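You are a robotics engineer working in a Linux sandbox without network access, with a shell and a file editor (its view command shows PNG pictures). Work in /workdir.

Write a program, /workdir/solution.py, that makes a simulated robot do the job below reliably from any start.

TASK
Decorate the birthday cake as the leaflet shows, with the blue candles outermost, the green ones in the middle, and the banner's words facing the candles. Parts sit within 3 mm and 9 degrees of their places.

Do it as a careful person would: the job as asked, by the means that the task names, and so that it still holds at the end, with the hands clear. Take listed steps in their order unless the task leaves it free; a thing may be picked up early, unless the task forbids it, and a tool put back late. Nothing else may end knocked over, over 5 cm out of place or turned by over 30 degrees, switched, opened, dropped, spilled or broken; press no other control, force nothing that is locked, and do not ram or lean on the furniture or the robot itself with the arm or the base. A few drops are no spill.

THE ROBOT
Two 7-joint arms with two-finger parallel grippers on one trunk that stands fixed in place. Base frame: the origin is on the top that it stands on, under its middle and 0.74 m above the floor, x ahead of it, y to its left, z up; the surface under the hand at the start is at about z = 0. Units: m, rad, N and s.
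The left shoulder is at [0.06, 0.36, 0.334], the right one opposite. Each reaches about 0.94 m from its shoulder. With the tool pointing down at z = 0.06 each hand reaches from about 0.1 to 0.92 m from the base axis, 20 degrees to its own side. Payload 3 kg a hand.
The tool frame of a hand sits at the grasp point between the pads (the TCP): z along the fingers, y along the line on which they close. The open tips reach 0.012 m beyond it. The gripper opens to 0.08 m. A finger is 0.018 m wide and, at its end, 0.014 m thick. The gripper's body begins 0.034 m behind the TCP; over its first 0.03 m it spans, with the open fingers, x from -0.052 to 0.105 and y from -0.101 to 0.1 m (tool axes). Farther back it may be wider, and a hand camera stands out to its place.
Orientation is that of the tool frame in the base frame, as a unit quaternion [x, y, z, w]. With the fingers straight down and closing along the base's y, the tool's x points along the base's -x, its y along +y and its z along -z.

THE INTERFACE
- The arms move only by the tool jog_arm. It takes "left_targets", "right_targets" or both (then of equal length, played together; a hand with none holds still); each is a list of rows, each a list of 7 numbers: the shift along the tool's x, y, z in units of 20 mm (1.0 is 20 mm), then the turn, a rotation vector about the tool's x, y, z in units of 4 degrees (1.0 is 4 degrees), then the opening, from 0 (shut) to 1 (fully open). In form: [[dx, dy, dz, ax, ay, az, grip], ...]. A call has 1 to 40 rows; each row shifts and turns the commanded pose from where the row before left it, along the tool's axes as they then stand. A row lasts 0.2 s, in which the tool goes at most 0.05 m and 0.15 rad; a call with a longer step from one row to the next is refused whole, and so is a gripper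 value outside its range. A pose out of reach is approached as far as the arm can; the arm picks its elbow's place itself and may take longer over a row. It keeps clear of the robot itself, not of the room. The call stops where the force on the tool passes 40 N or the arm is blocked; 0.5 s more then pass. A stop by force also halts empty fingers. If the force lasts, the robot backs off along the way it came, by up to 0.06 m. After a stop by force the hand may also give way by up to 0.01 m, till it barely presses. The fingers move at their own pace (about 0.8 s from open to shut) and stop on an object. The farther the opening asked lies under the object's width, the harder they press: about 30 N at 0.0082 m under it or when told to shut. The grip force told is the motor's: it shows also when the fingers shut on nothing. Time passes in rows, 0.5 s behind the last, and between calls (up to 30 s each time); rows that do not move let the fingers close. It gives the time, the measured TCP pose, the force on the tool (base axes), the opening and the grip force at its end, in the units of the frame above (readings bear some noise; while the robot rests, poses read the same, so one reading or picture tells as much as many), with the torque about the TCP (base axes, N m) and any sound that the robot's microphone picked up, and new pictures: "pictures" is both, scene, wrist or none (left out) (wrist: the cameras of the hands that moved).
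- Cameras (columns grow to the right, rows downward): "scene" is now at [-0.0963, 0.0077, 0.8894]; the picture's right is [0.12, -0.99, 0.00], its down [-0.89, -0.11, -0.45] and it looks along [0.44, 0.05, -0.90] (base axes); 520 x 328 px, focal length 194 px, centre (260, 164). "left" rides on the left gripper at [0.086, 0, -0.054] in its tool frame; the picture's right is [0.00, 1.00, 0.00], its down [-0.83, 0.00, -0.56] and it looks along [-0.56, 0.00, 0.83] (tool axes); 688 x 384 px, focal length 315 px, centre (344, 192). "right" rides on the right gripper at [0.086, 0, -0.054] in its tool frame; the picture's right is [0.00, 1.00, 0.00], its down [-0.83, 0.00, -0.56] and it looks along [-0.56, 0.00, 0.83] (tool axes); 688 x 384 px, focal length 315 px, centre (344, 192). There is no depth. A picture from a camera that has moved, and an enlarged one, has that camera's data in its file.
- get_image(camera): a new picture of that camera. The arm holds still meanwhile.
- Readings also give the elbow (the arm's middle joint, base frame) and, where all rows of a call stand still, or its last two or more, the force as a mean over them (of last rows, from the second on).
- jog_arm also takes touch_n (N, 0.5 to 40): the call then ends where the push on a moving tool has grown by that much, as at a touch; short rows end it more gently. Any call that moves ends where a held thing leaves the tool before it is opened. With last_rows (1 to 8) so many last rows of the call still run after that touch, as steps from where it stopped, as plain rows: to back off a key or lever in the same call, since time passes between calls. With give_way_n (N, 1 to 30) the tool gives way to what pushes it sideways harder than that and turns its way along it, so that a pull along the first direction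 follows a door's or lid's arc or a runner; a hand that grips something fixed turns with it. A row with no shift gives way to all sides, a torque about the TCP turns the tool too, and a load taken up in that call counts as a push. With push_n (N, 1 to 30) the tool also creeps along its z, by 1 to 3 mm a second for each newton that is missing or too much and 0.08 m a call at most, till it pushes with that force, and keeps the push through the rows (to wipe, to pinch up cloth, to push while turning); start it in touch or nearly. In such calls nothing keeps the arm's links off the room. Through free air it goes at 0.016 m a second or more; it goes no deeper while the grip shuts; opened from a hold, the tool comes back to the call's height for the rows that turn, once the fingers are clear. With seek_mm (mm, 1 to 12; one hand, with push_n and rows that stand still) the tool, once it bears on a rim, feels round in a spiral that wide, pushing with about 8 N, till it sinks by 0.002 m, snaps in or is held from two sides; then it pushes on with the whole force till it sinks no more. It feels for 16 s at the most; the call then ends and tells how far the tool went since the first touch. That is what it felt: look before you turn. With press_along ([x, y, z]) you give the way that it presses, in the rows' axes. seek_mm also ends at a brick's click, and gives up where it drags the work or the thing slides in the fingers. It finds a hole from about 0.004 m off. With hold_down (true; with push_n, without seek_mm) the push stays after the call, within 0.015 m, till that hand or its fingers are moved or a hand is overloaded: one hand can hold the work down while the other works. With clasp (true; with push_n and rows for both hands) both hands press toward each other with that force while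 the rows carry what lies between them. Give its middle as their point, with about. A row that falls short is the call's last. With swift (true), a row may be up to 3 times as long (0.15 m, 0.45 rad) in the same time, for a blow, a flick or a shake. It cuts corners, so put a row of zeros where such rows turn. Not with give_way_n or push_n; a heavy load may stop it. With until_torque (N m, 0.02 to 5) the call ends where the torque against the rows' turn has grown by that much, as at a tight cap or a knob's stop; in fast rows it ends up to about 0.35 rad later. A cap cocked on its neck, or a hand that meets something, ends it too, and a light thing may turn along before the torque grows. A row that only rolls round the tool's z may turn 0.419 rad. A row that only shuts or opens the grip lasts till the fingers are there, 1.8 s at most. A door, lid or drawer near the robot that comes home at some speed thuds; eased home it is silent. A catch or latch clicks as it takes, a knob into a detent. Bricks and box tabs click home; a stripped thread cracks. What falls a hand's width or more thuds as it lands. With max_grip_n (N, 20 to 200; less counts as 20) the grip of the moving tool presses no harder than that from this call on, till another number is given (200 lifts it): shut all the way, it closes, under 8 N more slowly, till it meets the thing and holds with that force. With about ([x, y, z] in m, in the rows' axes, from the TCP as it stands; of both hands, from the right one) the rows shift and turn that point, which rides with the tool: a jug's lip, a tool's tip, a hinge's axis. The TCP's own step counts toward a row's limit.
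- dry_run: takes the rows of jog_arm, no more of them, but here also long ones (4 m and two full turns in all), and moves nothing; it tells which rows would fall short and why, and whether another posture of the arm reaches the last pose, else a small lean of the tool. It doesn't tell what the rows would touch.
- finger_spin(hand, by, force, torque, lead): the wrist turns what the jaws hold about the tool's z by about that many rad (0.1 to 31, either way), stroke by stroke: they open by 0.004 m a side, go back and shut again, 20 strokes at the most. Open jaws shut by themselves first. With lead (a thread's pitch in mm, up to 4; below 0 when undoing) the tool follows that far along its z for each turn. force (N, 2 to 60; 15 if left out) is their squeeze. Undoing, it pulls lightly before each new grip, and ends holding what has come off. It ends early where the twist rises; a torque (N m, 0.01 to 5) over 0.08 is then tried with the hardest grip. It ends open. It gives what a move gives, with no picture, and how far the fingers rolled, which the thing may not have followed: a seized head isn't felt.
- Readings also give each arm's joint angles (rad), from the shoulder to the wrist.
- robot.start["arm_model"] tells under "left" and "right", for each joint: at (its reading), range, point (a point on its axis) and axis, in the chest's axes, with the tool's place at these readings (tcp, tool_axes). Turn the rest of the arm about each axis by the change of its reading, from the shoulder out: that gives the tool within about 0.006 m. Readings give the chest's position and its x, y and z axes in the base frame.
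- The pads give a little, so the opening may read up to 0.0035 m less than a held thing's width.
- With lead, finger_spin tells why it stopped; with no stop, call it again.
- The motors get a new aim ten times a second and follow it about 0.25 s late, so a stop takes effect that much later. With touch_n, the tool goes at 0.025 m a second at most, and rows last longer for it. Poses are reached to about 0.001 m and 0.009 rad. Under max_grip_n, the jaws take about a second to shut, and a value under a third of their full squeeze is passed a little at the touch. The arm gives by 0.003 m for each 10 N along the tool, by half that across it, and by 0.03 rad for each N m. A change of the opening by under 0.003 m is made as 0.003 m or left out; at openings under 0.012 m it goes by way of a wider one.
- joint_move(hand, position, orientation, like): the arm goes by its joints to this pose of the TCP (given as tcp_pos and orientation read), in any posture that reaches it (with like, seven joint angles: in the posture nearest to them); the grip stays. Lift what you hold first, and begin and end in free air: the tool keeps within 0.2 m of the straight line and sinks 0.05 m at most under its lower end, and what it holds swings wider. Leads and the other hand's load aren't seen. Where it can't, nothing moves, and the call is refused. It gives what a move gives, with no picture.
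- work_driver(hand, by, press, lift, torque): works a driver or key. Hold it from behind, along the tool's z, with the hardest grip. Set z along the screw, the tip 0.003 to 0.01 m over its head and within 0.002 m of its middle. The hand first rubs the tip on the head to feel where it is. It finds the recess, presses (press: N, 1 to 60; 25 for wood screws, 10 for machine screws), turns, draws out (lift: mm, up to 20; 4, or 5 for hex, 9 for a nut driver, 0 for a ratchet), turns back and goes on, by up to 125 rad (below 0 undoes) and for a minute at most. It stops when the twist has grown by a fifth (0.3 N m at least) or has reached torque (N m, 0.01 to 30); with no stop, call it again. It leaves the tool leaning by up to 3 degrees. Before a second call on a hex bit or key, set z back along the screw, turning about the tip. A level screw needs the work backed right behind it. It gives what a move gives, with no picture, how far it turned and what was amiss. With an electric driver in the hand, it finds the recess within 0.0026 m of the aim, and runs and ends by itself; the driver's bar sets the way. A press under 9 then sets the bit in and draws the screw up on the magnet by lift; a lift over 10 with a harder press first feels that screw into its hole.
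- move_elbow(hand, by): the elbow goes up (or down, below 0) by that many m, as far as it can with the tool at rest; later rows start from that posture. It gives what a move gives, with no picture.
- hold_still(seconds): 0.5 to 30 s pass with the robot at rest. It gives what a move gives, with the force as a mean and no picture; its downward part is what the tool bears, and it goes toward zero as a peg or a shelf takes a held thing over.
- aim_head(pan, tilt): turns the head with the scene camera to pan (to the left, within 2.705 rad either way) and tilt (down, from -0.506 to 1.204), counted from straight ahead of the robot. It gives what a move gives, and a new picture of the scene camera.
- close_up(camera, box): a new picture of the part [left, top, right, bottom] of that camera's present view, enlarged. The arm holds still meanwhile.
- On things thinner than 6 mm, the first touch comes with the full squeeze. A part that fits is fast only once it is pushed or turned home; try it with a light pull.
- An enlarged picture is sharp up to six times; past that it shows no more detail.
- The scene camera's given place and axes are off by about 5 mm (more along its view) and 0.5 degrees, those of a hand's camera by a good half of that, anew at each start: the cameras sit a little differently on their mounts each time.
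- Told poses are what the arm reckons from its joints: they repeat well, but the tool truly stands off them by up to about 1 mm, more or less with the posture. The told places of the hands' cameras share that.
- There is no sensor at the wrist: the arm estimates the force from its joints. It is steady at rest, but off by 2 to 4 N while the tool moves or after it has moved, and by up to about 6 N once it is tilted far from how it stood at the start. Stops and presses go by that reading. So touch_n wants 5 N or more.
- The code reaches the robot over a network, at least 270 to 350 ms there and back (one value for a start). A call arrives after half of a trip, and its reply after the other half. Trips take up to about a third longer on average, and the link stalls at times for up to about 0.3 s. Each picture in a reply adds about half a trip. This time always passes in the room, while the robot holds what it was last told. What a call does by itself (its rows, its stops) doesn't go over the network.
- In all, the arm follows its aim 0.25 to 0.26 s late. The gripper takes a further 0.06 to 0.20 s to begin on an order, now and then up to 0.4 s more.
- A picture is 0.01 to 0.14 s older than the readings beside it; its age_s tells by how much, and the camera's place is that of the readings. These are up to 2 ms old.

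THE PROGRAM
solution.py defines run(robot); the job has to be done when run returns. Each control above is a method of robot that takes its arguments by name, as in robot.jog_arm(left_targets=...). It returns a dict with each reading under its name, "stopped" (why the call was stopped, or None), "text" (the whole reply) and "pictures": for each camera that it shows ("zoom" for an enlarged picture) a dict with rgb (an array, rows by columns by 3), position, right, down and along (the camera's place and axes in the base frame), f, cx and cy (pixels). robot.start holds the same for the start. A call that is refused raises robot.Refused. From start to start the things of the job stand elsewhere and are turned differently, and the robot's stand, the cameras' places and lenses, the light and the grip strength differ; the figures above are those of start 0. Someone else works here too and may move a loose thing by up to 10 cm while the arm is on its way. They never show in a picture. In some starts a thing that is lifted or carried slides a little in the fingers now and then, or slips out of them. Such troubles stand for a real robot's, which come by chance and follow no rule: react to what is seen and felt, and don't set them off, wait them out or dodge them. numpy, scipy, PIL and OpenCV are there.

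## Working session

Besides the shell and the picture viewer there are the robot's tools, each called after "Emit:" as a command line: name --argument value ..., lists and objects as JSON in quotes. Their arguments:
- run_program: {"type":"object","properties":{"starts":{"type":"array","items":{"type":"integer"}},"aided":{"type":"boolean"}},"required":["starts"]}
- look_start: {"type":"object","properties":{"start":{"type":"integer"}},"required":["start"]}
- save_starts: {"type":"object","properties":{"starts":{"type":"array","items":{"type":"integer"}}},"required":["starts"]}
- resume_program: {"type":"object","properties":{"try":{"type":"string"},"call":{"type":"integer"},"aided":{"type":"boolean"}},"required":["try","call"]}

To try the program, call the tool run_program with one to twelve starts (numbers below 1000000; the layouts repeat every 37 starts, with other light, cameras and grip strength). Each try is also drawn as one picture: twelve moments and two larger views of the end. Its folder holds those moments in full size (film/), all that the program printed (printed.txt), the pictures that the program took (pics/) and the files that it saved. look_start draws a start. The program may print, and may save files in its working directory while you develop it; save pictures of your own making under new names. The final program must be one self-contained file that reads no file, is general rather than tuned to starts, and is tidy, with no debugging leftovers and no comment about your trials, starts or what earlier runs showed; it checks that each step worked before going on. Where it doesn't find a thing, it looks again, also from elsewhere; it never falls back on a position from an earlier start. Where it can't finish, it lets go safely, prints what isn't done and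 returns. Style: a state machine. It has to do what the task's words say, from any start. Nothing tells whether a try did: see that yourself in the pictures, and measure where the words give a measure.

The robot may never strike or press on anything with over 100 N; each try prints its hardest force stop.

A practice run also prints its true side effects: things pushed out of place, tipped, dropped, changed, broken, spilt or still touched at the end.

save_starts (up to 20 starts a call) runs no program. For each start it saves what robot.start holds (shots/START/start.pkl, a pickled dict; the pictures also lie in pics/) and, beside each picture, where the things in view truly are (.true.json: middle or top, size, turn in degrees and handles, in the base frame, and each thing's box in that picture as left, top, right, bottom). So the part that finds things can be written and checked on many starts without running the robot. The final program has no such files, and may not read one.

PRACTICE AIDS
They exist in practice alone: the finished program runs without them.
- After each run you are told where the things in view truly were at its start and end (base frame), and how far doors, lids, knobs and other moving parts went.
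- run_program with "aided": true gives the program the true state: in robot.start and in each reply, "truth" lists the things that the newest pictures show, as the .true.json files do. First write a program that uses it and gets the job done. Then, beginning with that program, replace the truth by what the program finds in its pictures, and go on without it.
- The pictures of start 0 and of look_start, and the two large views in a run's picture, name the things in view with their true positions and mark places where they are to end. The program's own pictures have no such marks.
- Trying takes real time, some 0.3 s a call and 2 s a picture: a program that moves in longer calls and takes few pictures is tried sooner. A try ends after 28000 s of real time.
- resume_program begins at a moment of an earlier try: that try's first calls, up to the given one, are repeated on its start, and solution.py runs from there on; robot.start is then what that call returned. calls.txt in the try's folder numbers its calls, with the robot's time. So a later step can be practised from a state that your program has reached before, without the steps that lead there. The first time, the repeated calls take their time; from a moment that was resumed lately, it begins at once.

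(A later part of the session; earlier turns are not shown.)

Emit:
run_program --starts '[185,187,190,191,196,197,201,202,207,209,213,215]'

```text
start 185: the program ran to its end; ended at 1656 s after 851 calls; force stops 0; side effects: none; picture: runs/035_start185/film.png
truly, at the start (base frame, m): birthday cake middle [0.351, 0.041, 0.047], turned -91.0 degrees; sugar rose middle [0.344, 0.469, 0.02], turned 118.0 degrees; sugar rose middle [0.517, 0.259, 0.02], turned -154.0 degrees; sugar rose middle [0.378, 0.245, 0.02], turned 14.0 degrees; candle holder middle [0.49, 0.35, 0.013], turned 65.0 degrees; candle holder middle [0.494, 0.319, 0.013], turned 58.0 degrees; striped banner post middle [0.385, -0.188, 0.081], turned -97.0 degrees; striped banner post middle [0.367, -0.338, 0.081], turned -97.0 degrees; birthday banner middle [0.334, -0.259, 0.038], turned -97.0 degrees; cake leaflet middle [0.631, 0.039, 0.133], turned -85.0 degrees; rose stand middle [0.357, 0.355, 0.015], turned -90.0 degrees
truly, at the end (base frame, m): birthday cake middle [0.351, 0.041, 0.047], turned -91.0 degrees; sugar rose middle [0.36, 0.075, 0.086], turned -110.0 degrees; sugar rose middle [0.358, 0.007, 0.086], turned -120.0 degrees; sugar rose middle [0.337, 0.042, 0.086], turned 4.0 degrees; candle holder middle [0.282, 0.024, 0.084], turned 143.0 degrees; candle holder middle [0.301, 0.092, 0.084], turned 59.0 degrees; candle holder middle [0.331, -0.027, 0.084], turned 160.0 degrees; candle holder middle [0.299, -0.008, 0.084], turned -129.0 degrees; candle holder middle [0.283, 0.061, 0.084], turned -21.0 degrees; candle holder middle [0.335, 0.11, 0.084], turned 93.0 degrees; blue candle middle [0.335, 0.111, 0.127], turned -116.0 degrees;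 yellow candle middle [0.301, 0.092, 0.127], turned 48.0 degrees; green candle middle [0.282, 0.024, 0.127], turned 174.0 degrees; green candle middle [0.283, 0.061, 0.127], turned -56.0 degrees; yellow candle middle [0.299, -0.008, 0.127], turned -141.0 degrees; blue candle middle [0.331, -0.027, 0.127], turned 59.0 degrees
the red rose at (0, -14) mm is in place
the red rose at (-34, 8) mm is in place
the red rose at (34, 8) mm is in place
the yellow post at (-60, 48) mm is in place
the yellow post at (60, 48) mm is in place
the teal banner at (0, 48) mm is in place
the yellow star at (-60, 48) mm is in place
the yellow star at (60, 48) mm is in place
the white candle holder at (-68.6, -18.4) mm is in place
the white candle holder at (-50.2, -50.2) mm is in place
the white candle holder at (-18.4, -68.6) mm is in place
the white candle holder at (18.4, -68.6) mm is in place
the white candle holder at (50.2, -50.2) mm is in place
the white candle holder at (68.6, -18.4) mm is in place
the blue candle at (-68.6, -18.4) mm is in place
the yellow candle at (-50.2, -50.2) mm is in place
the green candle at (-18.4, -68.6) mm is in place
the green candle at (18.4, -68.6) mm is in place
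the yellow candle at (50.2, -50.2) mm is in place
the blue candle at (68.6, -18.4) mm is in place

start 187: the program ran to its end; ended at 1818 s after 881 calls; force stops 0; side effects: none; picture: runs/035_start187/film.png
truly, at the start (base frame, m): birthday cake middle [0.291, -0.04, 0.047], turned 176.0 degrees; sugar rose middle [0.625, 0.252, 0.02], turned 115.0 degrees; sugar rose middle [0.581, 0.367, 0.021], turned -29.0 degrees; sugar rose middle [0.187, 0.27, 0.02], turned 31.0 degrees; candle holder middle [0.5, 0.154, 0.008], turned 53.0 degrees; candle holder middle [0.473, 0.356, 0.013], turned 51.0 degrees; striped banner post middle [0.461, -0.276, 0.081], turned -112.0 degrees; striped banner post middle [0.405, -0.416, 0.081], turned -112.0 degrees; birthday banner middle [0.394, -0.331, 0.038], turned -112.0 degrees; gold star middle [0.445, -0.322, 0.048], turned -112.0 degrees; cake leaflet middle [0.62, -0.048, 0.133], turned -87.0 degrees; candle stand middle [0.37, -0.321, 0.026], turned -112.0 degrees; rose stand middle [0.357, 0.255, 0.015], turned -90.0 degrees
truly, at the end (base frame, m): birthday cake middle [0.291, -0.04, 0.047], turned 176.0 degrees; sugar rose middle [0.257, -0.045, 0.086], turned -119.0 degrees; sugar rose middle [0.325, -0.05, 0.086], turned 93.0 degrees; sugar rose middle [0.291, -0.026, 0.086], turned 123.0 degrees; candle holder middle [0.314, 0.028, 0.084], turned 5.0 degrees; candle holder middle [0.244, 0.013, 0.084], turned 179.0 degrees; candle holder middle [0.224, -0.017, 0.084], turned 76.0 degrees; candle holder middle [0.344, 0.006, 0.084], turned 12.0 degrees; candle holder middle [0.36, -0.027, 0.084], turned 105.0 degrees; candle holder middle [0.277, 0.029, 0.084], turned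 -80.0 degrees; blue candle middle [0.36, -0.026, 0.127], turned -79.0 degrees; yellow candle middle [0.343, 0.006, 0.127], turned -28.0 degrees; green candle middle [0.277, 0.029, 0.127], turned -117.0 degrees; green candle middle [0.314, 0.028, 0.127], turned 91.0 degrees; yellow candle middle [0.243, 0.013, 0.127], turned -129.0 degrees; blue candle middle [0.223, -0.017, 0.127], turned -8.0 degrees
the red rose at (0, -14) mm is in place
the red rose at (-34, 8) mm is in place
the red rose at (34, 8) mm is in place
the yellow post at (-60, 48) mm is in place
the yellow post at (60, 48) mm is in place
the teal banner at (0, 48) mm is in place
the yellow star at (-60, 48) mm is in place
the yellow star at (60, 48) mm is in place
the white candle holder at (-68.6, -18.4) mm is in place
the white candle holder at (-50.2, -50.2) mm is in place
the white candle holder at (-18.4, -68.6) mm is in place
the white candle holder at (18.4, -68.6) mm is in place
the white candle holder at (50.2, -50.2) mm is in place
the right hand did not get hold of the candle holder
the candle holder is no longer there
the white candle holder at (68.6, -18.4) mm is in place
the blue candle at (-68.6, -18.4) mm is in place
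the yellow candle at (-50.2, -50.2) mm is in place
the green candle at (-18.4, -68.6) mm is in place
the green candle at (18.4, -68.6) mm is in place
the yellow candle at (50.2, -50.2) mm is in place
the blue candle at (68.6, -18.4) mm is in place

start 190: the program ran to its end; ended at 2338 s after 1057 calls; force stops 0; side effects: none; picture: runs/035_start190/film.png
truly, at the start (base frame, m): birthday cake middle [0.306, -0.25, 0.047], turned 97.0 degrees; sugar rose middle [0.143, -0.036, 0.021], turned -73.0 degrees; sugar rose middle [0.563, 0.098, 0.021], turned 91.0 degrees; sugar rose middle [0.54, -0.084, 0.02], turned -28.0 degrees; striped banner post middle [0.329, -0.457, 0.081], turned -97.0 degrees; striped banner post middle [0.312, -0.607, 0.081], turned -97.0 degrees; birthday banner middle [0.278, -0.528, 0.038], turned -97.0 degrees; gold star middle [0.325, -0.505, 0.048], turned -97.0 degrees; gold star middle [0.319, -0.561, 0.048], turned -97.0 degrees; candle stand middle [0.253, -0.525, 0.026], turned -97.0 degrees; cake leaflet middle [0.593, -0.31, 0.133], turned -82.0 degrees; rose stand middle [0.357, 0.055, 0.015], turned -90.0 degrees
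truly, at the end (base frame, m): birthday cake middle [0.306, -0.25, 0.047], turned 97.0 degrees; sugar rose middle [0.32, -0.248, 0.086], turned -131.0 degrees; sugar rose middle [0.303, -0.285, 0.086], turned -159.0 degrees; candle holder middle [0.362, -0.294, 0.084], turned 78.0 degrees; candle holder middle [0.333, -0.317, 0.084], turned 32.0 degrees; blue candle middle [0.333, -0.317, 0.127], turned 7.0 degrees; yellow candle middle [0.362, -0.294, 0.127], turned -48.0 degrees; green candle middle [0.376, -0.261, 0.127], turned -3.0 degrees; striped banner post middle [0.265, -0.316, 0.122], turned -40.0 degrees; birthday banner middle [0.258, -0.257, 0.167], turned 96.0 degrees; gold star middle [0.266, -0.316, 0.205], turned -82.0 degrees; gold star middle [0.252, -0.196, 0.205], turned -84.0 degrees; gingerbread man middle [0.447, 0.465, 0.047], turned -90.0 degrees
the red rose at (0, -14) mm is in place
the right arm finds no way
the red rose at (-34, 8) mm is in place
the red rose at (34, 8) mm is in place
the yellow post at (-60, 48) mm is in place
the yellow post at (60, 48) mm is in place
the teal banner at (0, 48) mm is in place
the yellow star at (-60, 48) mm is in place
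the yellow star at (60, 48) mm has not gone home
the yellow star at (60, 48) mm is in place
the white candle holder at (-68.6, -18.4) mm is in place
the white candle holder at (-50.2, -50.2) mm is in place
the white candle holder at (-18.4, -68.6) mm is in place
the white candle holder at (18.4, -68.6) mm is in place
the white candle holder at (50.2, -50.2) mm is in place
the right hand did not get hold of the candle holder
the candle holder is no longer there
the white candle holder at (68.6, -18.4) mm is in place
the blue candle at (-68.6, -18.4) mm is in place
the yellow candle at (-50.2, -50.2) mm is in place
the green candle at (-18.4, -68.6) mm is in place
the green candle at (18.4, -68.6) mm is in place
the yellow candle at (50.2, -50.2) mm is in place
the blue candle at (68.6, -18.4) mm is in place
the yellow star at (-60, 48) mm is out of place
the yellow star at (-60, 48) mm is in place

start 191: the program ran to its end; ended at 1891 s after 935 calls; force stops 0; side effects: none; picture: runs/035_start191/film.png
truly, at the start (base frame, m): birthday cake middle [0.365, -0.339, 0.047], turned -88.0 degrees; sugar rose middle [0.182, -0.02, 0.02], turned 148.0 degrees; sugar rose middle [0.488, -0.05, 0.02], turned 6.0 degrees; sugar rose middle [0.506, -0.127, 0.021], turned -154.0 degrees; candle holder middle [0.114, -0.158, 0.008], turned 115.0 degrees; candle holder middle [0.293, -0.184, 0.008], turned 36.0 degrees; candle holder middle [0.516, -0.164, 0.008], turned -169.0 degrees; candle holder middle [0.638, -0.072, 0.013], turned 85.0 degrees; striped banner post middle [0.302, -0.525, 0.081], turned -97.0 degrees; striped banner post middle [0.282, -0.675, 0.081], turned -97.0 degrees; birthday banner middle [0.25, -0.595, 0.038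], turned -97.0 degrees; gold star middle [0.297, -0.573, 0.048], turned -97.0 degrees; gold star middle [0.29, -0.629, 0.048], turned -97.0 degrees; rose stand middle [0.357, -0.045, 0.015], turned -90.0 degrees; candy cane middle [0.467, 0.211, 0.044], turned -90.0 degrees; candy cane middle [0.427, 0.211, 0.044], turned -90.0 degrees
truly, at the end (base frame, m): birthday cake middle [0.365, -0.339, 0.047], turned -88.0 degrees; sugar rose middle [0.375, -0.373, 0.086], turned -177.0 degrees; sugar rose middle [0.35, -0.34, 0.086], turned -18.0 degrees; sugar rose middle [0.371, -0.305, 0.086], turned 32.0 degrees; candle holder middle [0.297, -0.36, 0.084], turned -177.0 degrees; candle holder middle [0.296, -0.324, 0.084], turned -28.0 degrees; candle holder middle [0.313, -0.291, 0.084], turned -61.0 degrees; candle holder middle [0.317, -0.392, 0.084], turned -137.0 degrees; candle holder middle [0.349, -0.408, 0.084], turned -73.0 degrees; candle holder middle [0.343, -0.272, 0.084], turned -29.0 degrees; blue candle middle [0.343, -0.272, 0.127], turned 92.0 degrees; yellow candle middle [0.312, -0.291, 0.127], turned 47.0 degrees; green candle middle [0.297, -0.36, 0.127], turned -57.0 degrees; green candle middle [0.296, -0.324, 0.127], turned 2.0 degrees; yellow candle middle [0.317, -0.392, 0.127], turned -58.0 degrees; blue candle middle [0.349, -0.408, 0.127], turned -104.0 degrees
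the red rose at (0, -14) mm is in place
the red rose at (-34, 8) mm is in place
the red rose at (34, 8) mm is in place
the yellow post at (-60, 48) mm is in place
the yellow post at (60, 48) mm is in place
the teal banner at (0, 48) mm is in place
the yellow star at (-60, 48) mm is in place
the yellow star at (60, 48) mm is in place
the white candle holder at (-68.6, -18.4) mm is in place
the white candle holder at (-50.2, -50.2) mm is in place
the white candle holder at (-18.4, -68.6) mm is in place
the white candle holder at (18.4, -68.6) mm is in place
the white candle holder at (50.2, -50.2) mm is in place
the white candle holder at (68.6, -18.4) mm is in place
the blue candle at (-68.6, -18.4) mm is in place
the yellow candle at (-50.2, -50.2) mm is in place
the green candle at (-18.4, -68.6) mm is in place
the green candle at (18.4, -68.6) mm is in place
the yellow candle at (50.2, -50.2) mm is in place
the blue candle at (68.6, -18.4) mm is in place

start 196: the program ran to its end; ended at 2290 s after 1047 calls; force stops 0; side effects: none; picture: runs/035_start196/film.png
truly, at the start (base frame, m): birthday cake middle [0.393, -0.058, 0.047], turned -90.0 degrees; sugar rose middle [0.683, 0.248, 0.021], turned -174.0 degrees; sugar rose middle [0.177, 0.229, 0.021], turned -149.0 degrees; sugar rose middle [0.412, 0.127, 0.011], turned -120.0 degrees; candle holder middle [0.367, 0.42, 0.008], turned 68.0 degrees; candle holder middle [0.168, 0.109, 0.013], turned -138.0 degrees; candle holder middle [0.187, 0.191, 0.013], turned -104.0 degrees; striped banner post middle [0.481, -0.241, 0.081], turned -86.0 degrees; striped banner post middle [0.49, -0.392, 0.081], turned -86.0 degrees; birthday banner middle [0.444, -0.32, 0.038],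 turned -86.0 degrees; gold star middle [0.486, -0.289, 0.048], turned -86.0 degrees; gold star middle [0.489, -0.345, 0.048], turned -86.0 degrees; cake leaflet middle [0.647, -0.034, 0.133], turned -91.0 degrees; candle stand middle [0.418, -0.322, 0.026], turned -86.0 degrees; rose stand middle [0.357, 0.255, 0.015], turned -90.0 degrees
truly, at the end (base frame, m): birthday cake middle [0.393, -0.058, 0.047], turned -90.0 degrees; sugar rose middle [0.401, -0.093, 0.086], turned -18.0 degrees; sugar rose middle [0.4, -0.024, 0.086], turned -129.0 degrees; sugar rose middle [0.379, -0.059, 0.086], turned 26.0 degrees; candle holder middle [0.324, -0.077, 0.084], turned 165.0 degrees; candle holder middle [0.373, -0.127, 0.084], turned -168.0 degrees; candle holder middle [0.342, -0.109, 0.084], turned -148.0 degrees; candle holder middle [0.324, -0.04, 0.084], turned -154.0 degrees; candle holder middle [0.375, 0.01, 0.084], turned 43.0 degrees; candle holder middle [0.342, -0.008, 0.084], turned -110.0 degrees; blue candle middle [0.374, 0.01, 0.127], turned 35.0 degrees; yellow candle middle [0.342, -0.009, 0.127], turned -56.0 degrees; green candle middle [0.324, -0.077, 0.127], turned 175.0 degrees; green candle middle [0.324, -0.04, 0.127], turned -160.0 degrees; yellow candle middle [0.342, -0.108, 0.127], turned -165.0 degrees; blue candle middle [0.373, -0.128, 0.127], turned 125.0 degrees
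the red rose at (0, -14) mm is in place
the rose is no longer there
the red rose at (-34, 8) mm is in place
no hand gets at the rose
the yellow post in the stand is in place
the red rose at (34, 8) mm is in place
the yellow post at (-60, 48) mm is in place
the yellow post at (60, 48) mm is in place
the teal banner at (0, 48) mm is in place
the yellow star at (-60, 48) mm is in place
the yellow star at (60, 48) mm is in place
the candle holder has slipped out of the fingers
the white candle holder at (-68.6, -18.4) mm is in place
the white candle holder at (-50.2, -50.2) mm is in place
the white candle holder at (-18.4, -68.6) mm is in place
the white candle holder at (18.4, -68.6) mm is in place
no hand gets at the candle holder
the green candle in the stand is in place
the white candle holder at (50.2, -50.2) mm is in place
the white candle holder at (68.6, -18.4) mm is in place
the blue candle at (-68.6, -18.4) mm is in place
the yellow candle at (-50.2, -50.2) mm is in place
the green candle at (-18.4, -68.6) mm is in place
the green candle at (18.4, -68.6) mm is in place
the yellow candle at (50.2, -50.2) mm is in place
the blue candle at (68.6, -18.4) mm is in place

start 197: the program ran to its end; ended at 1733 s after 825 calls; force stops 0; side effects: none; picture: runs/035_start197/film.png
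truly, at the start (base frame, m): birthday cake middle [0.258, -0.209, 0.047], turned 7.0 degrees; sugar rose middle [0.416, 0.196, 0.02], turned 134.0 degrees; sugar rose middle [0.504, 0.049, 0.021], turned -3.0 degrees; sugar rose middle [0.121, 0.211, 0.021], turned 30.0 degrees; candle holder middle [0.162, 0.018, 0.013], turned 65.0 degrees; candle holder middle [0.401, -0.133, 0.013], turned -64.0 degrees; candle holder middle [0.452, -0.204, 0.008], turned -55.0 degrees; candle holder middle [0.501, -0.194, 0.008], turned -31.0 degrees; candle holder middle [0.128, 0.109, 0.008], turned -105.0 degrees; striped banner post middle [0.362, -0.445, 0.081], turned -96.0 degrees; striped banner post middle [0.345, -0.595, 0.081], turned -96.0 degrees; birthday banner middle [0.312, -0.517, 0.038], turned -96.0 degrees; gold star middle [0.359, -0.494, 0.048], turned -96.0 degrees; candle stand middle [0.286, -0.514, 0.026], turned -96.0 degrees; cake leaflet middle [0.644, -0.273, 0.133], turned -90.0 degrees; rose stand middle [0.357, 0.055, 0.015], turned -90.0 degrees
truly, at the end (base frame, m): birthday cake middle [0.258, -0.209, 0.047], turned 7.0 degrees; sugar rose middle [0.291, -0.197, 0.086], turned 128.0 degrees; sugar rose middle [0.26, -0.222, 0.086], turned -26.0 degrees; sugar rose middle [0.223, -0.205, 0.086], turned 174.0 degrees; candle holder middle [0.214, -0.264, 0.084], turned -46.0 degrees; candle holder middle [0.314, -0.253, 0.084], turned -108.0 degrees; candle holder middle [0.284, -0.274, 0.084], turned 104.0 degrees; candle holder middle [0.328, -0.219, 0.084], turned 118.0 degrees; candle holder middle [0.248, -0.279, 0.084], turned -99.0 degrees; candle holder middle [0.192, -0.235, 0.084], turned -180.0 degrees; blue candle middle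 [0.191, -0.235, 0.127], turned -129.0 degrees; yellow candle middle [0.214, -0.265, 0.127], turned -138.0 degrees; green candle middle [0.284, -0.274, 0.127], turned 17.0 degrees; green candle middle [0.248, -0.279, 0.127], turned -129.0 degrees; yellow candle middle [0.314, -0.253, 0.127], turned -53.0 degrees; blue candle middle [0.328, -0.219, 0.127], turned -29.0 degrees
the red rose at (0, -14) mm is in place
the red rose at (-34, 8) mm is in place
the red rose at (34, 8) mm is in place
the yellow post at (-60, 48) mm is in place
the yellow post at (60, 48) mm is in place
the teal banner at (0, 48) mm is in place
the yellow star at (-60, 48) mm is in place
the yellow star at (60, 48) mm is in place
the white candle holder at (-68.6, -18.4) mm is in place
the right arm finds no way
the white candle holder at (-50.2, -50.2) mm is in place
the white candle holder at (-18.4, -68.6) mm is in place
the white candle holder at (18.4, -68.6) mm is in place
the white candle holder at (50.2, -50.2) mm is in place
the white candle holder at (68.6, -18.4) mm is in place
the blue candle at (-68.6, -18.4) mm is in place
the yellow candle at (-50.2, -50.2) mm is in place
the green candle at (-18.4, -68.6) mm is in place
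the green candle at (18.4, -68.6) mm is in place
the yellow candle at (50.2, -50.2) mm is in place
the blue candle at (68.6, -18.4) mm is in place

start 201: the program ran to its end; ended at 1774 s after 883 calls; force stops 0; side effects: none; picture: runs/035_start201/film.png
truly, at the start (base frame, m): 
truly, at the end (base frame, m): birthday cake middle [0.367, 0.057, 0.047], turned -95.0 degrees; sugar rose middle [0.372, 0.023, 0.086], turned -71.0 degrees; sugar rose middle [0.377, 0.091, 0.086], turned 174.0 degrees; sugar rose middle [0.353, 0.059, 0.086], turned -30.0 degrees; candle holder middle [0.299, 0.081, 0.084], turned -2.0 degrees; candle holder middle [0.296, 0.045, 0.084], turned 143.0 degrees; candle holder middle [0.353, 0.128, 0.084], turned 3.0 degrees; candle holder middle [0.342, -0.01, 0.084], turned 50.0 degrees; candle holder middle [0.32, 0.112, 0.084], turned 51.0 degrees; candle holder middle [0.312, 0.012, 0.084], turned -39.0 degrees; blue candle middle [0.354, 0.128, 0.127], turned 29.0 degrees; yellow candle middle [0.32, 0.112, 0.127], turned 95.0 degrees; green candle middle [0.296, 0.044, 0.127], turned -160.0 degrees; green candle middle [0.299, 0.081, 0.127], turned -55.0 degrees; yellow candle middle [0.312, 0.012, 0.127], turned -130.0 degrees; blue candle middle [0.343, -0.009, 0.127], turned 80.0 degrees
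the red rose at (0, -14) mm is in place
the red rose at (-34, 8) mm is in place
the red rose at (34, 8) mm is in place
the yellow post at (-60, 48) mm is in place
the yellow post at (60, 48) mm is in place
the teal banner at (0, 48) mm is in place
the yellow star at (-60, 48) mm is in place
the yellow star at (60, 48) mm is in place
the white candle holder at (-68.6, -18.4) mm is in place
the white candle holder at (-50.2, -50.2) mm is in place
the white candle holder at (-18.4, -68.6) mm is in place
the white candle holder at (18.4, -68.6) mm is in place
the white candle holder at (50.2, -50.2) mm is in place
the white candle holder at (68.6, -18.4) mm is in place
the blue candle at (-68.6, -18.4) mm is in place
the yellow candle at (-50.2, -50.2) mm is in place
the green candle at (-18.4, -68.6) mm is in place
the green candle at (18.4, -68.6) mm is in place
the yellow candle at (50.2, -50.2) mm is in place
the blue candle at (68.6, -18.4) mm is in place

start 202: the program ran to its end; ended at 2023 s after 901 calls; force stops 0; side effects: none; picture: runs/035_start202/film.png
truly, at the start (base frame, m): birthday cake middle [0.362, -0.048, 0.047], turned 105.0 degrees; sugar rose middle [0.164, 0.262, 0.011], turned 112.0 degrees; sugar rose middle [0.166, 0.217, 0.02], turned -173.0 degrees; candle holder middle [0.578, 0.162, 0.013], turned 149.0 degrees; candle holder middle [0.533, 0.252, 0.008], turned -58.0 degrees; striped banner post middle [0.42, -0.291, 0.081], turned -107.0 degrees; striped banner post middle [0.377, -0.435, 0.081], turned -107.0 degrees; birthday banner middle [0.358, -0.352, 0.038], turned -107.0 degrees; gold star middle [0.408, -0.338, 0.048], turned -107.0 degrees; gold star middle [0.392, -0.392, 0.048], turned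 -107.0 degrees; cake leaflet middle [0.635, -0.106, 0.133], turned -90.0 degrees; candle stand middle [0.333, -0.345, 0.026], turned -107.0 degrees
truly, at the end (base frame, m): birthday cake middle [0.362, -0.048, 0.047], turned 105.0 degrees; sugar rose middle [0.345, -0.017, 0.086], turned -25.0 degrees; sugar rose middle [0.363, -0.082, 0.086], turned 97.0 degrees; sugar rose middle [0.375, -0.044, 0.086], turned 57.0 degrees; candle holder middle [0.433, -0.048, 0.084], turned -93.0 degrees; candle holder middle [0.362, 0.023, 0.084], turned 123.0 degrees; candle holder middle [0.398, 0.013, 0.084], turned -179.0 degrees; candle holder middle [0.423, -0.013, 0.084], turned 102.0 degrees; candle holder middle [0.398, -0.109, 0.084], turned -43.0 degrees; candle holder middle [0.423, -0.083, 0.084], turned 13.0 degrees; blue candle middle [0.398, -0.11, 0.127], turned -132.0 degrees; yellow candle middle [0.423, -0.083, 0.127], turned -80.0 degrees; green candle middle [0.423, -0.013, 0.127], turned 165.0 degrees; green candle middle [0.433, -0.047, 0.127], turned -70.0 degrees; yellow candle middle [0.398, 0.013, 0.127], turned -159.0 degrees; blue candle middle [0.362, 0.023, 0.127], turned -120.0 degrees
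the red rose at (0, -14) mm is in place
the red rose at (-34, 8) mm is in place
the red rose at (34, 8) mm is in place
the yellow post at (-60, 48) mm is in place
the yellow post at (60, 48) mm is in place
the teal banner at (0, 48) mm is in place
the yellow star at (-60, 48) mm is in place
the yellow star at (60, 48) mm is in place
the white candle holder at (-68.6, -18.4) mm is in place
the white candle holder at (-50.2, -50.2) mm is in place
the white candle holder at (-18.4, -68.6) mm is in place
the left hand did not get hold of the candle holder
the right hand did not get hold of the candle holder
the white candle holder at (18.4, -68.6) mm is in place
the candle holder is no longer there
the white candle holder at (50.2, -50.2) mm is in place
the left arm finds no way
the left hand did not get hold of the candle holder
the candle holder is no longer there
the left hand did not get hold of the candle holder
the left hand did not get hold of the candle holder
the candle holder is no longer there
the white candle holder at (68.6, -18.4) mm is in place
the blue candle at (-68.6, -18.4) mm is in place
the yellow candle at (-50.2, -50.2) mm is in place
the green candle at (-18.4, -68.6) mm is in place
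the green candle at (18.4, -68.6) mm is in place
the yellow candle at (50.2, -50.2) mm is in place
the blue candle at (68.6, -18.4) mm is in place

start 207: the program ran to its end; ended at 2001 s after 928 calls; force stops 0; side effects: none; picture: runs/035_start207/film.png
truly, at the start (base frame, m): birthday cake middle [0.226, -0.176, 0.047], turned 178.0 degrees; sugar rose middle [0.554, 0.27, 0.02], turned 58.0 degrees; sugar rose middle [0.321, 0.296, 0.02], turned -61.0 degrees; sugar rose middle [0.599, 0.172, 0.02], turned 102.0 degrees; candle holder middle [0.131, 0.251, 0.008], turned 41.0 degrees; candle holder middle [0.143, 0.034, 0.008], turned 137.0 degrees; candle holder middle [0.416, 0.004, 0.008], turned 147.0 degrees; candle holder middle [0.529, 0.113, 0.013], turned -162.0 degrees; candle holder middle [0.173, 0.16, 0.008], turned -47.0 degrees; candle holder middle [0.106, -0.014, 0.013], turned 30.0 degrees; striped banner post middle [0.442, -0.365, 0.081], turned -86.0 degrees; striped banner post middle [0.452, -0.516, 0.081], turned -86.0 degrees; birthday banner middle [0.405, -0.444, 0.038], turned -86.0 degrees; gold star middle [0.447, -0.413, 0.048], turned -86.0 degrees; gold star middle [0.451, -0.469, 0.048], turned -86.0 degrees; cake leaflet middle [0.608, -0.132, 0.133], turned -88.0 degrees
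truly, at the end (base frame, m): birthday cake middle [0.226, -0.176, 0.047], turned 178.0 degrees; sugar rose middle [0.259, -0.186, 0.086], turned -3.0 degrees; sugar rose middle [0.227, -0.162, 0.086], turned 123.0 degrees; sugar rose middle [0.192, -0.184, 0.086], turned 75.0 degrees; candle holder middle [0.209, -0.107, 0.084], turned 104.0 degrees; candle holder middle [0.246, -0.108, 0.084], turned 38.0 degrees; candle holder middle [0.295, -0.16, 0.084], turned -32.0 degrees; candle holder middle [0.158, -0.156, 0.084], turned 17.0 degrees; candle holder middle [0.277, -0.128, 0.084], turned -130.0 degrees; candle holder middle [0.177, -0.125, 0.084], turned 28.0 degrees; blue candle middle [0.295, -0.16, 0.127], turned -36.0 degrees; yellow candle middle [0.277, -0.128, 0.127], turned -11.0 degrees; green candle middle [0.208, -0.107, 0.127], turned -32.0 degrees; green candle middle [0.246, -0.108, 0.127], turned -72.0 degrees; yellow candle middle [0.177, -0.125, 0.127], turned 8.0 degrees; blue candle middle [0.157, -0.156, 0.127], turned 13.0 degrees
the red rose at (0, -14) mm is in place
the red rose at (-34, 8) mm is in place
the red rose at (34, 8) mm is in place
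the yellow post at (-60, 48) mm is in place
the yellow post at (60, 48) mm is in place
the teal banner at (0, 48) mm is in place
the yellow star at (-60, 48) mm is in place
the yellow star at (60, 48) mm is in place
the white candle holder at (-68.6, -18.4) mm is in place
the white candle holder at (-50.2, -50.2) mm is in place
the white candle holder at (-18.4, -68.6) mm is in place
the white candle holder at (18.4, -68.6) mm is in place
the white candle holder at (50.2, -50.2) mm is in place
the white candle holder at (68.6, -18.4) mm is in place
the blue candle at (-68.6, -18.4) mm is in place
the yellow candle at (-50.2, -50.2) mm is in place
the green candle at (-18.4, -68.6) mm is in place
the green candle at (18.4, -68.6) mm is in place
the yellow candle at (50.2, -50.2) mm is in place
the blue candle at (68.6, -18.4) mm is in place

start 209: the program ran to its end; ended at 2585 s after 1175 calls; force stops 0; side effects: none; picture: runs/035_start209/film.png
truly, at the start (base frame, m): birthday cake middle [0.31, -0.077, 0.047], turned 90.0 degrees; sugar rose middle [0.527, -0.035, 0.021], turned -31.0 degrees; sugar rose middle [0.487, 0.44, 0.02], turned 103.0 degrees; sugar rose middle [0.2, 0.048, 0.021], turned -83.0 degrees; candle holder middle [0.513, 0.326, 0.008], turned 159.0 degrees; striped banner post middle [0.415, -0.277, 0.081], turned -93.0 degrees; striped banner post middle [0.407, -0.428, 0.081], turned -93.0 degrees; birthday banner middle [0.369, -0.351, 0.038], turned -93.0 degrees; gold star middle [0.415, -0.325, 0.048], turned -93.0 degrees; gold star middle [0.412, -0.381, 0.048], turned -93.0 degrees; cake leaflet middle [0.64, -0.029, 0.133], turned -89.0 degrees; candle stand middle [0.343, -0.35, 0.026], turned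 -93.0 degrees; rose stand middle [0.357, 0.255, 0.015], turned -90.0 degrees
truly, at the end (base frame, m): birthday cake middle [0.31, -0.077, 0.047], turned 90.0 degrees; sugar rose middle [0.302, -0.111, 0.086], turned -105.0 degrees; sugar rose middle [0.302, -0.043, 0.086], turned -98.0 degrees; sugar rose middle [0.324, -0.078, 0.086], turned -37.0 degrees; candle holder middle [0.36, -0.127, 0.084], turned -18.0 degrees; candle holder middle [0.329, -0.146, 0.084], turned -41.0 degrees; candle holder middle [0.36, -0.027, 0.084], turned 96.0 degrees; candle holder middle [0.329, -0.009, 0.084], turned -115.0 degrees; blue candle middle [0.329, -0.146, 0.127], turned -135.0 degrees; yellow candle middle [0.36, -0.127, 0.127], turned -75.0 degrees; yellow candle middle [0.36, -0.028, 0.127], turned -160.0 degrees; blue candle middle [0.329, -0.009, 0.127], turned -42.0 degrees; striped banner post middle [0.263, -0.137, 0.122], turned -1.0 degrees; striped banner post middle [0.263, -0.017, 0.122], turned -75.0 degrees; birthday banner middle [0.264, -0.078, 0.167], turned 89.0 degrees; gold star middle [0.265, -0.138, 0.205], turned -89.0 degrees
the red rose at (0, -14) mm is in place
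the red rose at (-34, 8) mm is in place
a part is not to be found
a part is not to be found
a part is not to be found
the red rose at (34, 8) mm is in place
the yellow post at (-60, 48) mm is in place
the yellow post at (60, 48) mm is in place
the teal banner at (0, 48) mm is in place
the yellow star at (-60, 48) mm is in place
the yellow star at (60, 48) mm is in place
the white candle holder at (-68.6, -18.4) mm is in place
the right arm finds no way
the white candle holder at (-50.2, -50.2) mm is in place
the white candle holder at (-18.4, -68.6) mm is in place
the white candle holder at (18.4, -68.6) mm is in place
the white candle holder at (50.2, -50.2) mm is in place
the white candle holder at (68.6, -18.4) mm is in place
the blue candle at (-68.6, -18.4) mm is in place
the yellow candle at (-50.2, -50.2) mm is in place
the green candle at (-18.4, -68.6) mm is in place
the candle has not stayed in its seat
no hand gets at the candle
no hand finds a hold that brings the candle to its seat
the blue candle in the stand is in place
no hand gets at the candle
no hand gets at the candle
no hand gets at the candle
no hand gets at the candle
no hand gets at the candle
no hand gets at the candle
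no hand gets at the candle
no hand gets at the candle
no hand gets at the candle
no hand gets at the candle
no hand gets at the candle
no hand gets at the candle
the yellow candle at (50.2, -50.2) mm is in place
the blue candle at (68.6, -18.4) mm is in place
not done: the green candle at (18.4, -68.6) mm

start 213: the program ran to its end; ended at 1900 s after 872 calls; force stops 0; side effects: none; picture: runs/035_start213/film.png
truly, at the start (base frame, m): birthday cake middle [0.374, -0.228, 0.047], turned -86.0 degrees; sugar rose middle [0.369, -0.081, 0.02], turned 5.0 degrees; sugar rose middle [0.2, -0.034, 0.02], turned -164.0 degrees; sugar rose middle [0.558, 0.184, 0.02], turned -139.0 degrees; candle holder middle [0.482, -0.036, 0.013], turned -143.0 degrees; candle holder middle [0.542, 0.178, 0.013], turned 176.0 degrees; candle holder middle [0.201, 0.021, 0.013], turned -131.0 degrees; candle holder middle [0.118, 0.087, 0.013], turned 79.0 degrees; candle holder middle [0.501, 0.102, 0.008], turned -163.0 degrees; striped banner post middle [0.296, -0.411, 0.081], turned -54.0 degrees; striped banner post middle [0.384, -0.533, 0.081], turned -54.0 degrees; birthday banner middle [0.306, -0.497, 0.038], turned -54.0 degrees; gold star middle [0.326, -0.449, 0.048], turned -54.0 degrees; gold star middle [0.358, -0.494, 0.048], turned -54.0 degrees; cake leaflet middle [0.636, -0.193, 0.133], turned -88.0 degrees; candle stand middle [0.285, -0.512, 0.026], turned -54.0 degrees
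truly, at the end (base frame, m): birthday cake middle [0.374, -0.228, 0.047], turned -86.0 degrees; sugar rose middle [0.36, -0.229, 0.086], turned 172.0 degrees; sugar rose middle [0.38, -0.193, 0.086], turned 75.0 degrees; sugar rose middle [0.384, -0.261, 0.086], turned 73.0 degrees; candle holder middle [0.326, -0.281, 0.084], turned 18.0 degrees; candle holder middle [0.307, -0.251, 0.084], turned -48.0 degrees; candle holder middle [0.32, -0.181, 0.084], turned 118.0 degrees; candle holder middle [0.305, -0.214, 0.084], turned -61.0 degrees; candle holder middle [0.351, -0.161, 0.084], turned -21.0 degrees; candle holder middle [0.359, -0.297, 0.084], turned 173.0 degrees; blue candle middle [0.351, -0.161, 0.127], turned 89.0 degrees; yellow candle middle [0.32, -0.181, 0.127], turned 159.0 degrees; green candle middle [0.307, -0.25, 0.127], turned 99.0 degrees; green candle middle [0.304, -0.214, 0.127], turned 49.0 degrees; yellow candle middle [0.327, -0.281, 0.127], turned -41.0 degrees; blue candle middle [0.359, -0.297, 0.127], turned -101.0 degrees
the red rose at (0, -14) mm is in place
the red rose at (-34, 8) mm is in place
the red rose at (34, 8) mm is in place
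the yellow post at (-60, 48) mm is in place
the yellow post at (60, 48) mm is in place
the teal banner at (0, 48) mm is in place
the yellow star at (-60, 48) mm is in place
the yellow star at (60, 48) mm is in place
the white candle holder at (-68.6, -18.4) mm is in place
the white candle holder at (-50.2, -50.2) mm is in place
the white candle holder at (-18.4, -68.6) mm is in place
the white candle holder at (18.4, -68.6) mm is in place
the white candle holder at (50.2, -50.2) mm is in place
the white candle holder at (68.6, -18.4) mm is in place
the blue candle at (-68.6, -18.4) mm is in place
the yellow candle at (-50.2, -50.2) mm is in place
the green candle at (-18.4, -68.6) mm is in place
the green candle at (18.4, -68.6) mm is in place
the yellow candle at (50.2, -50.2) mm is in place
the blue candle at (68.6, -18.4) mm is in place

start 215: the program ran to its end; ended at 1959 s after 894 calls; force stops 0; side effects: none; picture: runs/035_start215/film.png
truly, at the start (base frame, m): birthday cake middle [0.351, -0.163, 0.047], turned -88.0 degrees; sugar rose middle [0.306, 0.018, 0.02], turned -25.0 degrees; sugar rose middle [0.446, 0.324, 0.02], turned 133.0 degrees; sugar rose middle [0.207, 0.327, 0.02], turned 64.0 degrees; blue candle middle [0.378, -0.437, 0.043], turned -111.0 degrees; yellow candle middle [0.358, -0.365, 0.043], turned -111.0 degrees; green candle middle [0.4, -0.381, 0.043], turned -111.0 degrees; yellow candle middle [0.356, -0.493, 0.043], turned -111.0 degrees; blue candle middle [0.336, -0.421, 0.043], turned -111.0 degrees; striped banner post middle [0.488, -0.398, 0.081], turned -111.0 degrees; striped banner post middle [0.433, -0.538, 0.081], turned -111.0 degrees; birthday banner middle [0.421, -0.454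, 0.038], turned -111.0 degrees; gold star middle [0.472, -0.444, 0.048], turned -111.0 degrees; gold star middle [0.452, -0.496, 0.048], turned -111.0 degrees; cake leaflet middle [0.612, -0.026, 0.133], turned -88.0 degrees; candle stand middle [0.397, -0.444, 0.026], turned -111.0 degrees
truly, at the end (base frame, m): birthday cake middle [0.351, -0.163, 0.047], turned -88.0 degrees; sugar rose middle [0.337, -0.163, 0.086], turned -19.0 degrees; sugar rose middle [0.361, -0.197, 0.086], turned -163.0 degrees; sugar rose middle [0.358, -0.129, 0.086], turned -77.0 degrees; candle holder middle [0.299, -0.116, 0.084], turned 14.0 degrees; candle holder middle [0.283, -0.184, 0.084], turned 109.0 degrees; candle holder middle [0.304, -0.216, 0.084], turned -115.0 degrees; candle holder middle [0.335, -0.233, 0.084], turned 38.0 degrees; candle holder middle [0.33, -0.096, 0.084], turned -10.0 degrees; candle holder middle [0.282, -0.147, 0.084], turned 32.0 degrees; blue candle middle [0.33, -0.096, 0.127], turned 38.0 degrees; yellow candle middle [0.298, -0.116, 0.127], turned 112.0 degrees; green candle middle [0.283, -0.184, 0.127], turned -22.0 degrees; green candle middle [0.282, -0.147, 0.127], turned -32.0 degrees; yellow candle middle [0.304, -0.215, 0.127], turned -147.0 degrees; blue candle middle [0.335, -0.233, 0.127], turned -1.0 degrees
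the red rose at (0, -14) mm is in place
the red rose at (-34, 8) mm is in place
the red rose at (34, 8) mm is in place
the yellow post at (-60, 48) mm is in place
the yellow post at (60, 48) mm is in place
the teal banner at (0, 48) mm is in place
the yellow star at (-60, 48) mm is in place
the yellow star at (60, 48) mm is in place
the white candle holder at (-68.6, -18.4) mm is in place
the white candle holder at (-50.2, -50.2) mm is in place
the white candle holder at (-18.4, -68.6) mm is in place
the white candle holder at (18.4, -68.6) mm is in place
the white candle holder at (50.2, -50.2) mm is in place
the white candle holder at (68.6, -18.4) mm is in place
the blue candle at (-68.6, -18.4) mm is in place
the yellow candle at (-50.2, -50.2) mm is in place
the green candle at (-18.4, -68.6) mm is in place
the green candle at (18.4, -68.6) mm is in place
the yellow candle at (50.2, -50.2) mm is in place
the blue candle at (68.6, -18.4) mm is in place
```

```bash
cd /workdir; cmp solution.py /tmp/solution_035.py && echo same; ls runs | tail -15; ls runs/035_start209 | head; grep -n "" runs/035_start209/printed.txt | tail -40; cat dev/ends.py
```

```text
same
032_start63
033_start160
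034_start160
035_start185
035_start187
035_start190
035_start191
035_start196
035_start197
035_start201
035_start202
035_start207
035_start209
035_start213
035_start215
calls.txt
film
film.png
pics
printed.txt
solution.py
1:the red rose at (0, -14) mm is in place
2:the red rose at (-34, 8) mm is in place
3:a part is not to be found
4:a part is not to be found
5:a part is not to be found
6:the red rose at (34, 8) mm is in place
7:the yellow post at (-60, 48) mm is in place
8:the yellow post at (60, 48) mm is in place
9:the teal banner at (0, 48) mm is in place
10:the yellow star at (-60, 48) mm is in place
11:the yellow star at (60, 48) mm is in place
12:the white candle holder at (-68.6, -18.4) mm is in place
13:the right arm finds no way
14:the white candle holder at (-50.2, -50.2) mm is in place
15:the white candle holder at (-18.4, -68.6) mm is in place
16:the white candle holder at (18.4, -68.6) mm is in place
17:the white candle holder at (50.2, -50.2) mm is in place
18:the white candle holder at (68.6, -18.4) mm is in place
19:the blue candle at (-68.6, -18.4) mm is in place
20:the yellow candle at (-50.2, -50.2) mm is in place
21:the green candle at (-18.4, -68.6) mm is in place
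22:the candle has not stayed in its seat
23:no hand gets at the candle
24:no hand finds a hold that brings the candle to its seat
25:the blue candle in the stand is in place
26:no hand gets at the candle
27:no hand gets at the candle
28:no hand gets at the candle
29:no hand gets at the candle
30:no hand gets at the candle
31:no hand gets at the candle
32:no hand gets at the candle
33:no hand gets at the candle
34:no hand gets at the candle
35:no hand gets at the candle
36:no hand gets at the candle
37:no hand gets at the candle
38:the yellow candle at (50.2, -50.2) mm is in place
39:the blue candle at (68.6, -18.4) mm is in place
40:not done: the green candle at (18.4, -68.6) mm
# ends.py RUN : montage of the last review picture(s) of every start of a run
import sys,glob,cv2,numpy as np,os
run=sys.argv[1]; back=int(sys.argv[2]) if len(sys.argv)>2 else 1; ims=[]
for d in sorted(glob.glob(f'/workdir/runs/{run}_start*'),key=lambda s:int(s.split('start')[1])):
    p=sorted(glob.glob(d+'/pics/*.png')+glob.glob(d+'/pics/*.jpg'),key=lambda s:int(os.path.basename(s).split('_')[0]))
    im=cv2.imread(p[-back]); im=cv2.resize(np.clip(im*(125/max(im.mean(),60)),0,255).astype(np.uint8),(516,288))
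    cv2.putText(im,d.split('_')[-1],(4,20),0,.7,(0,255,255),2); ims.append(im)
while len(ims)%3: ims.append(ims[0]*0)
cv2.imwrite('/workdir/v/ends.png',np.vstack([np.hstack(ims[i:i+3]) for i in range(0,len(ims),3)]))
```

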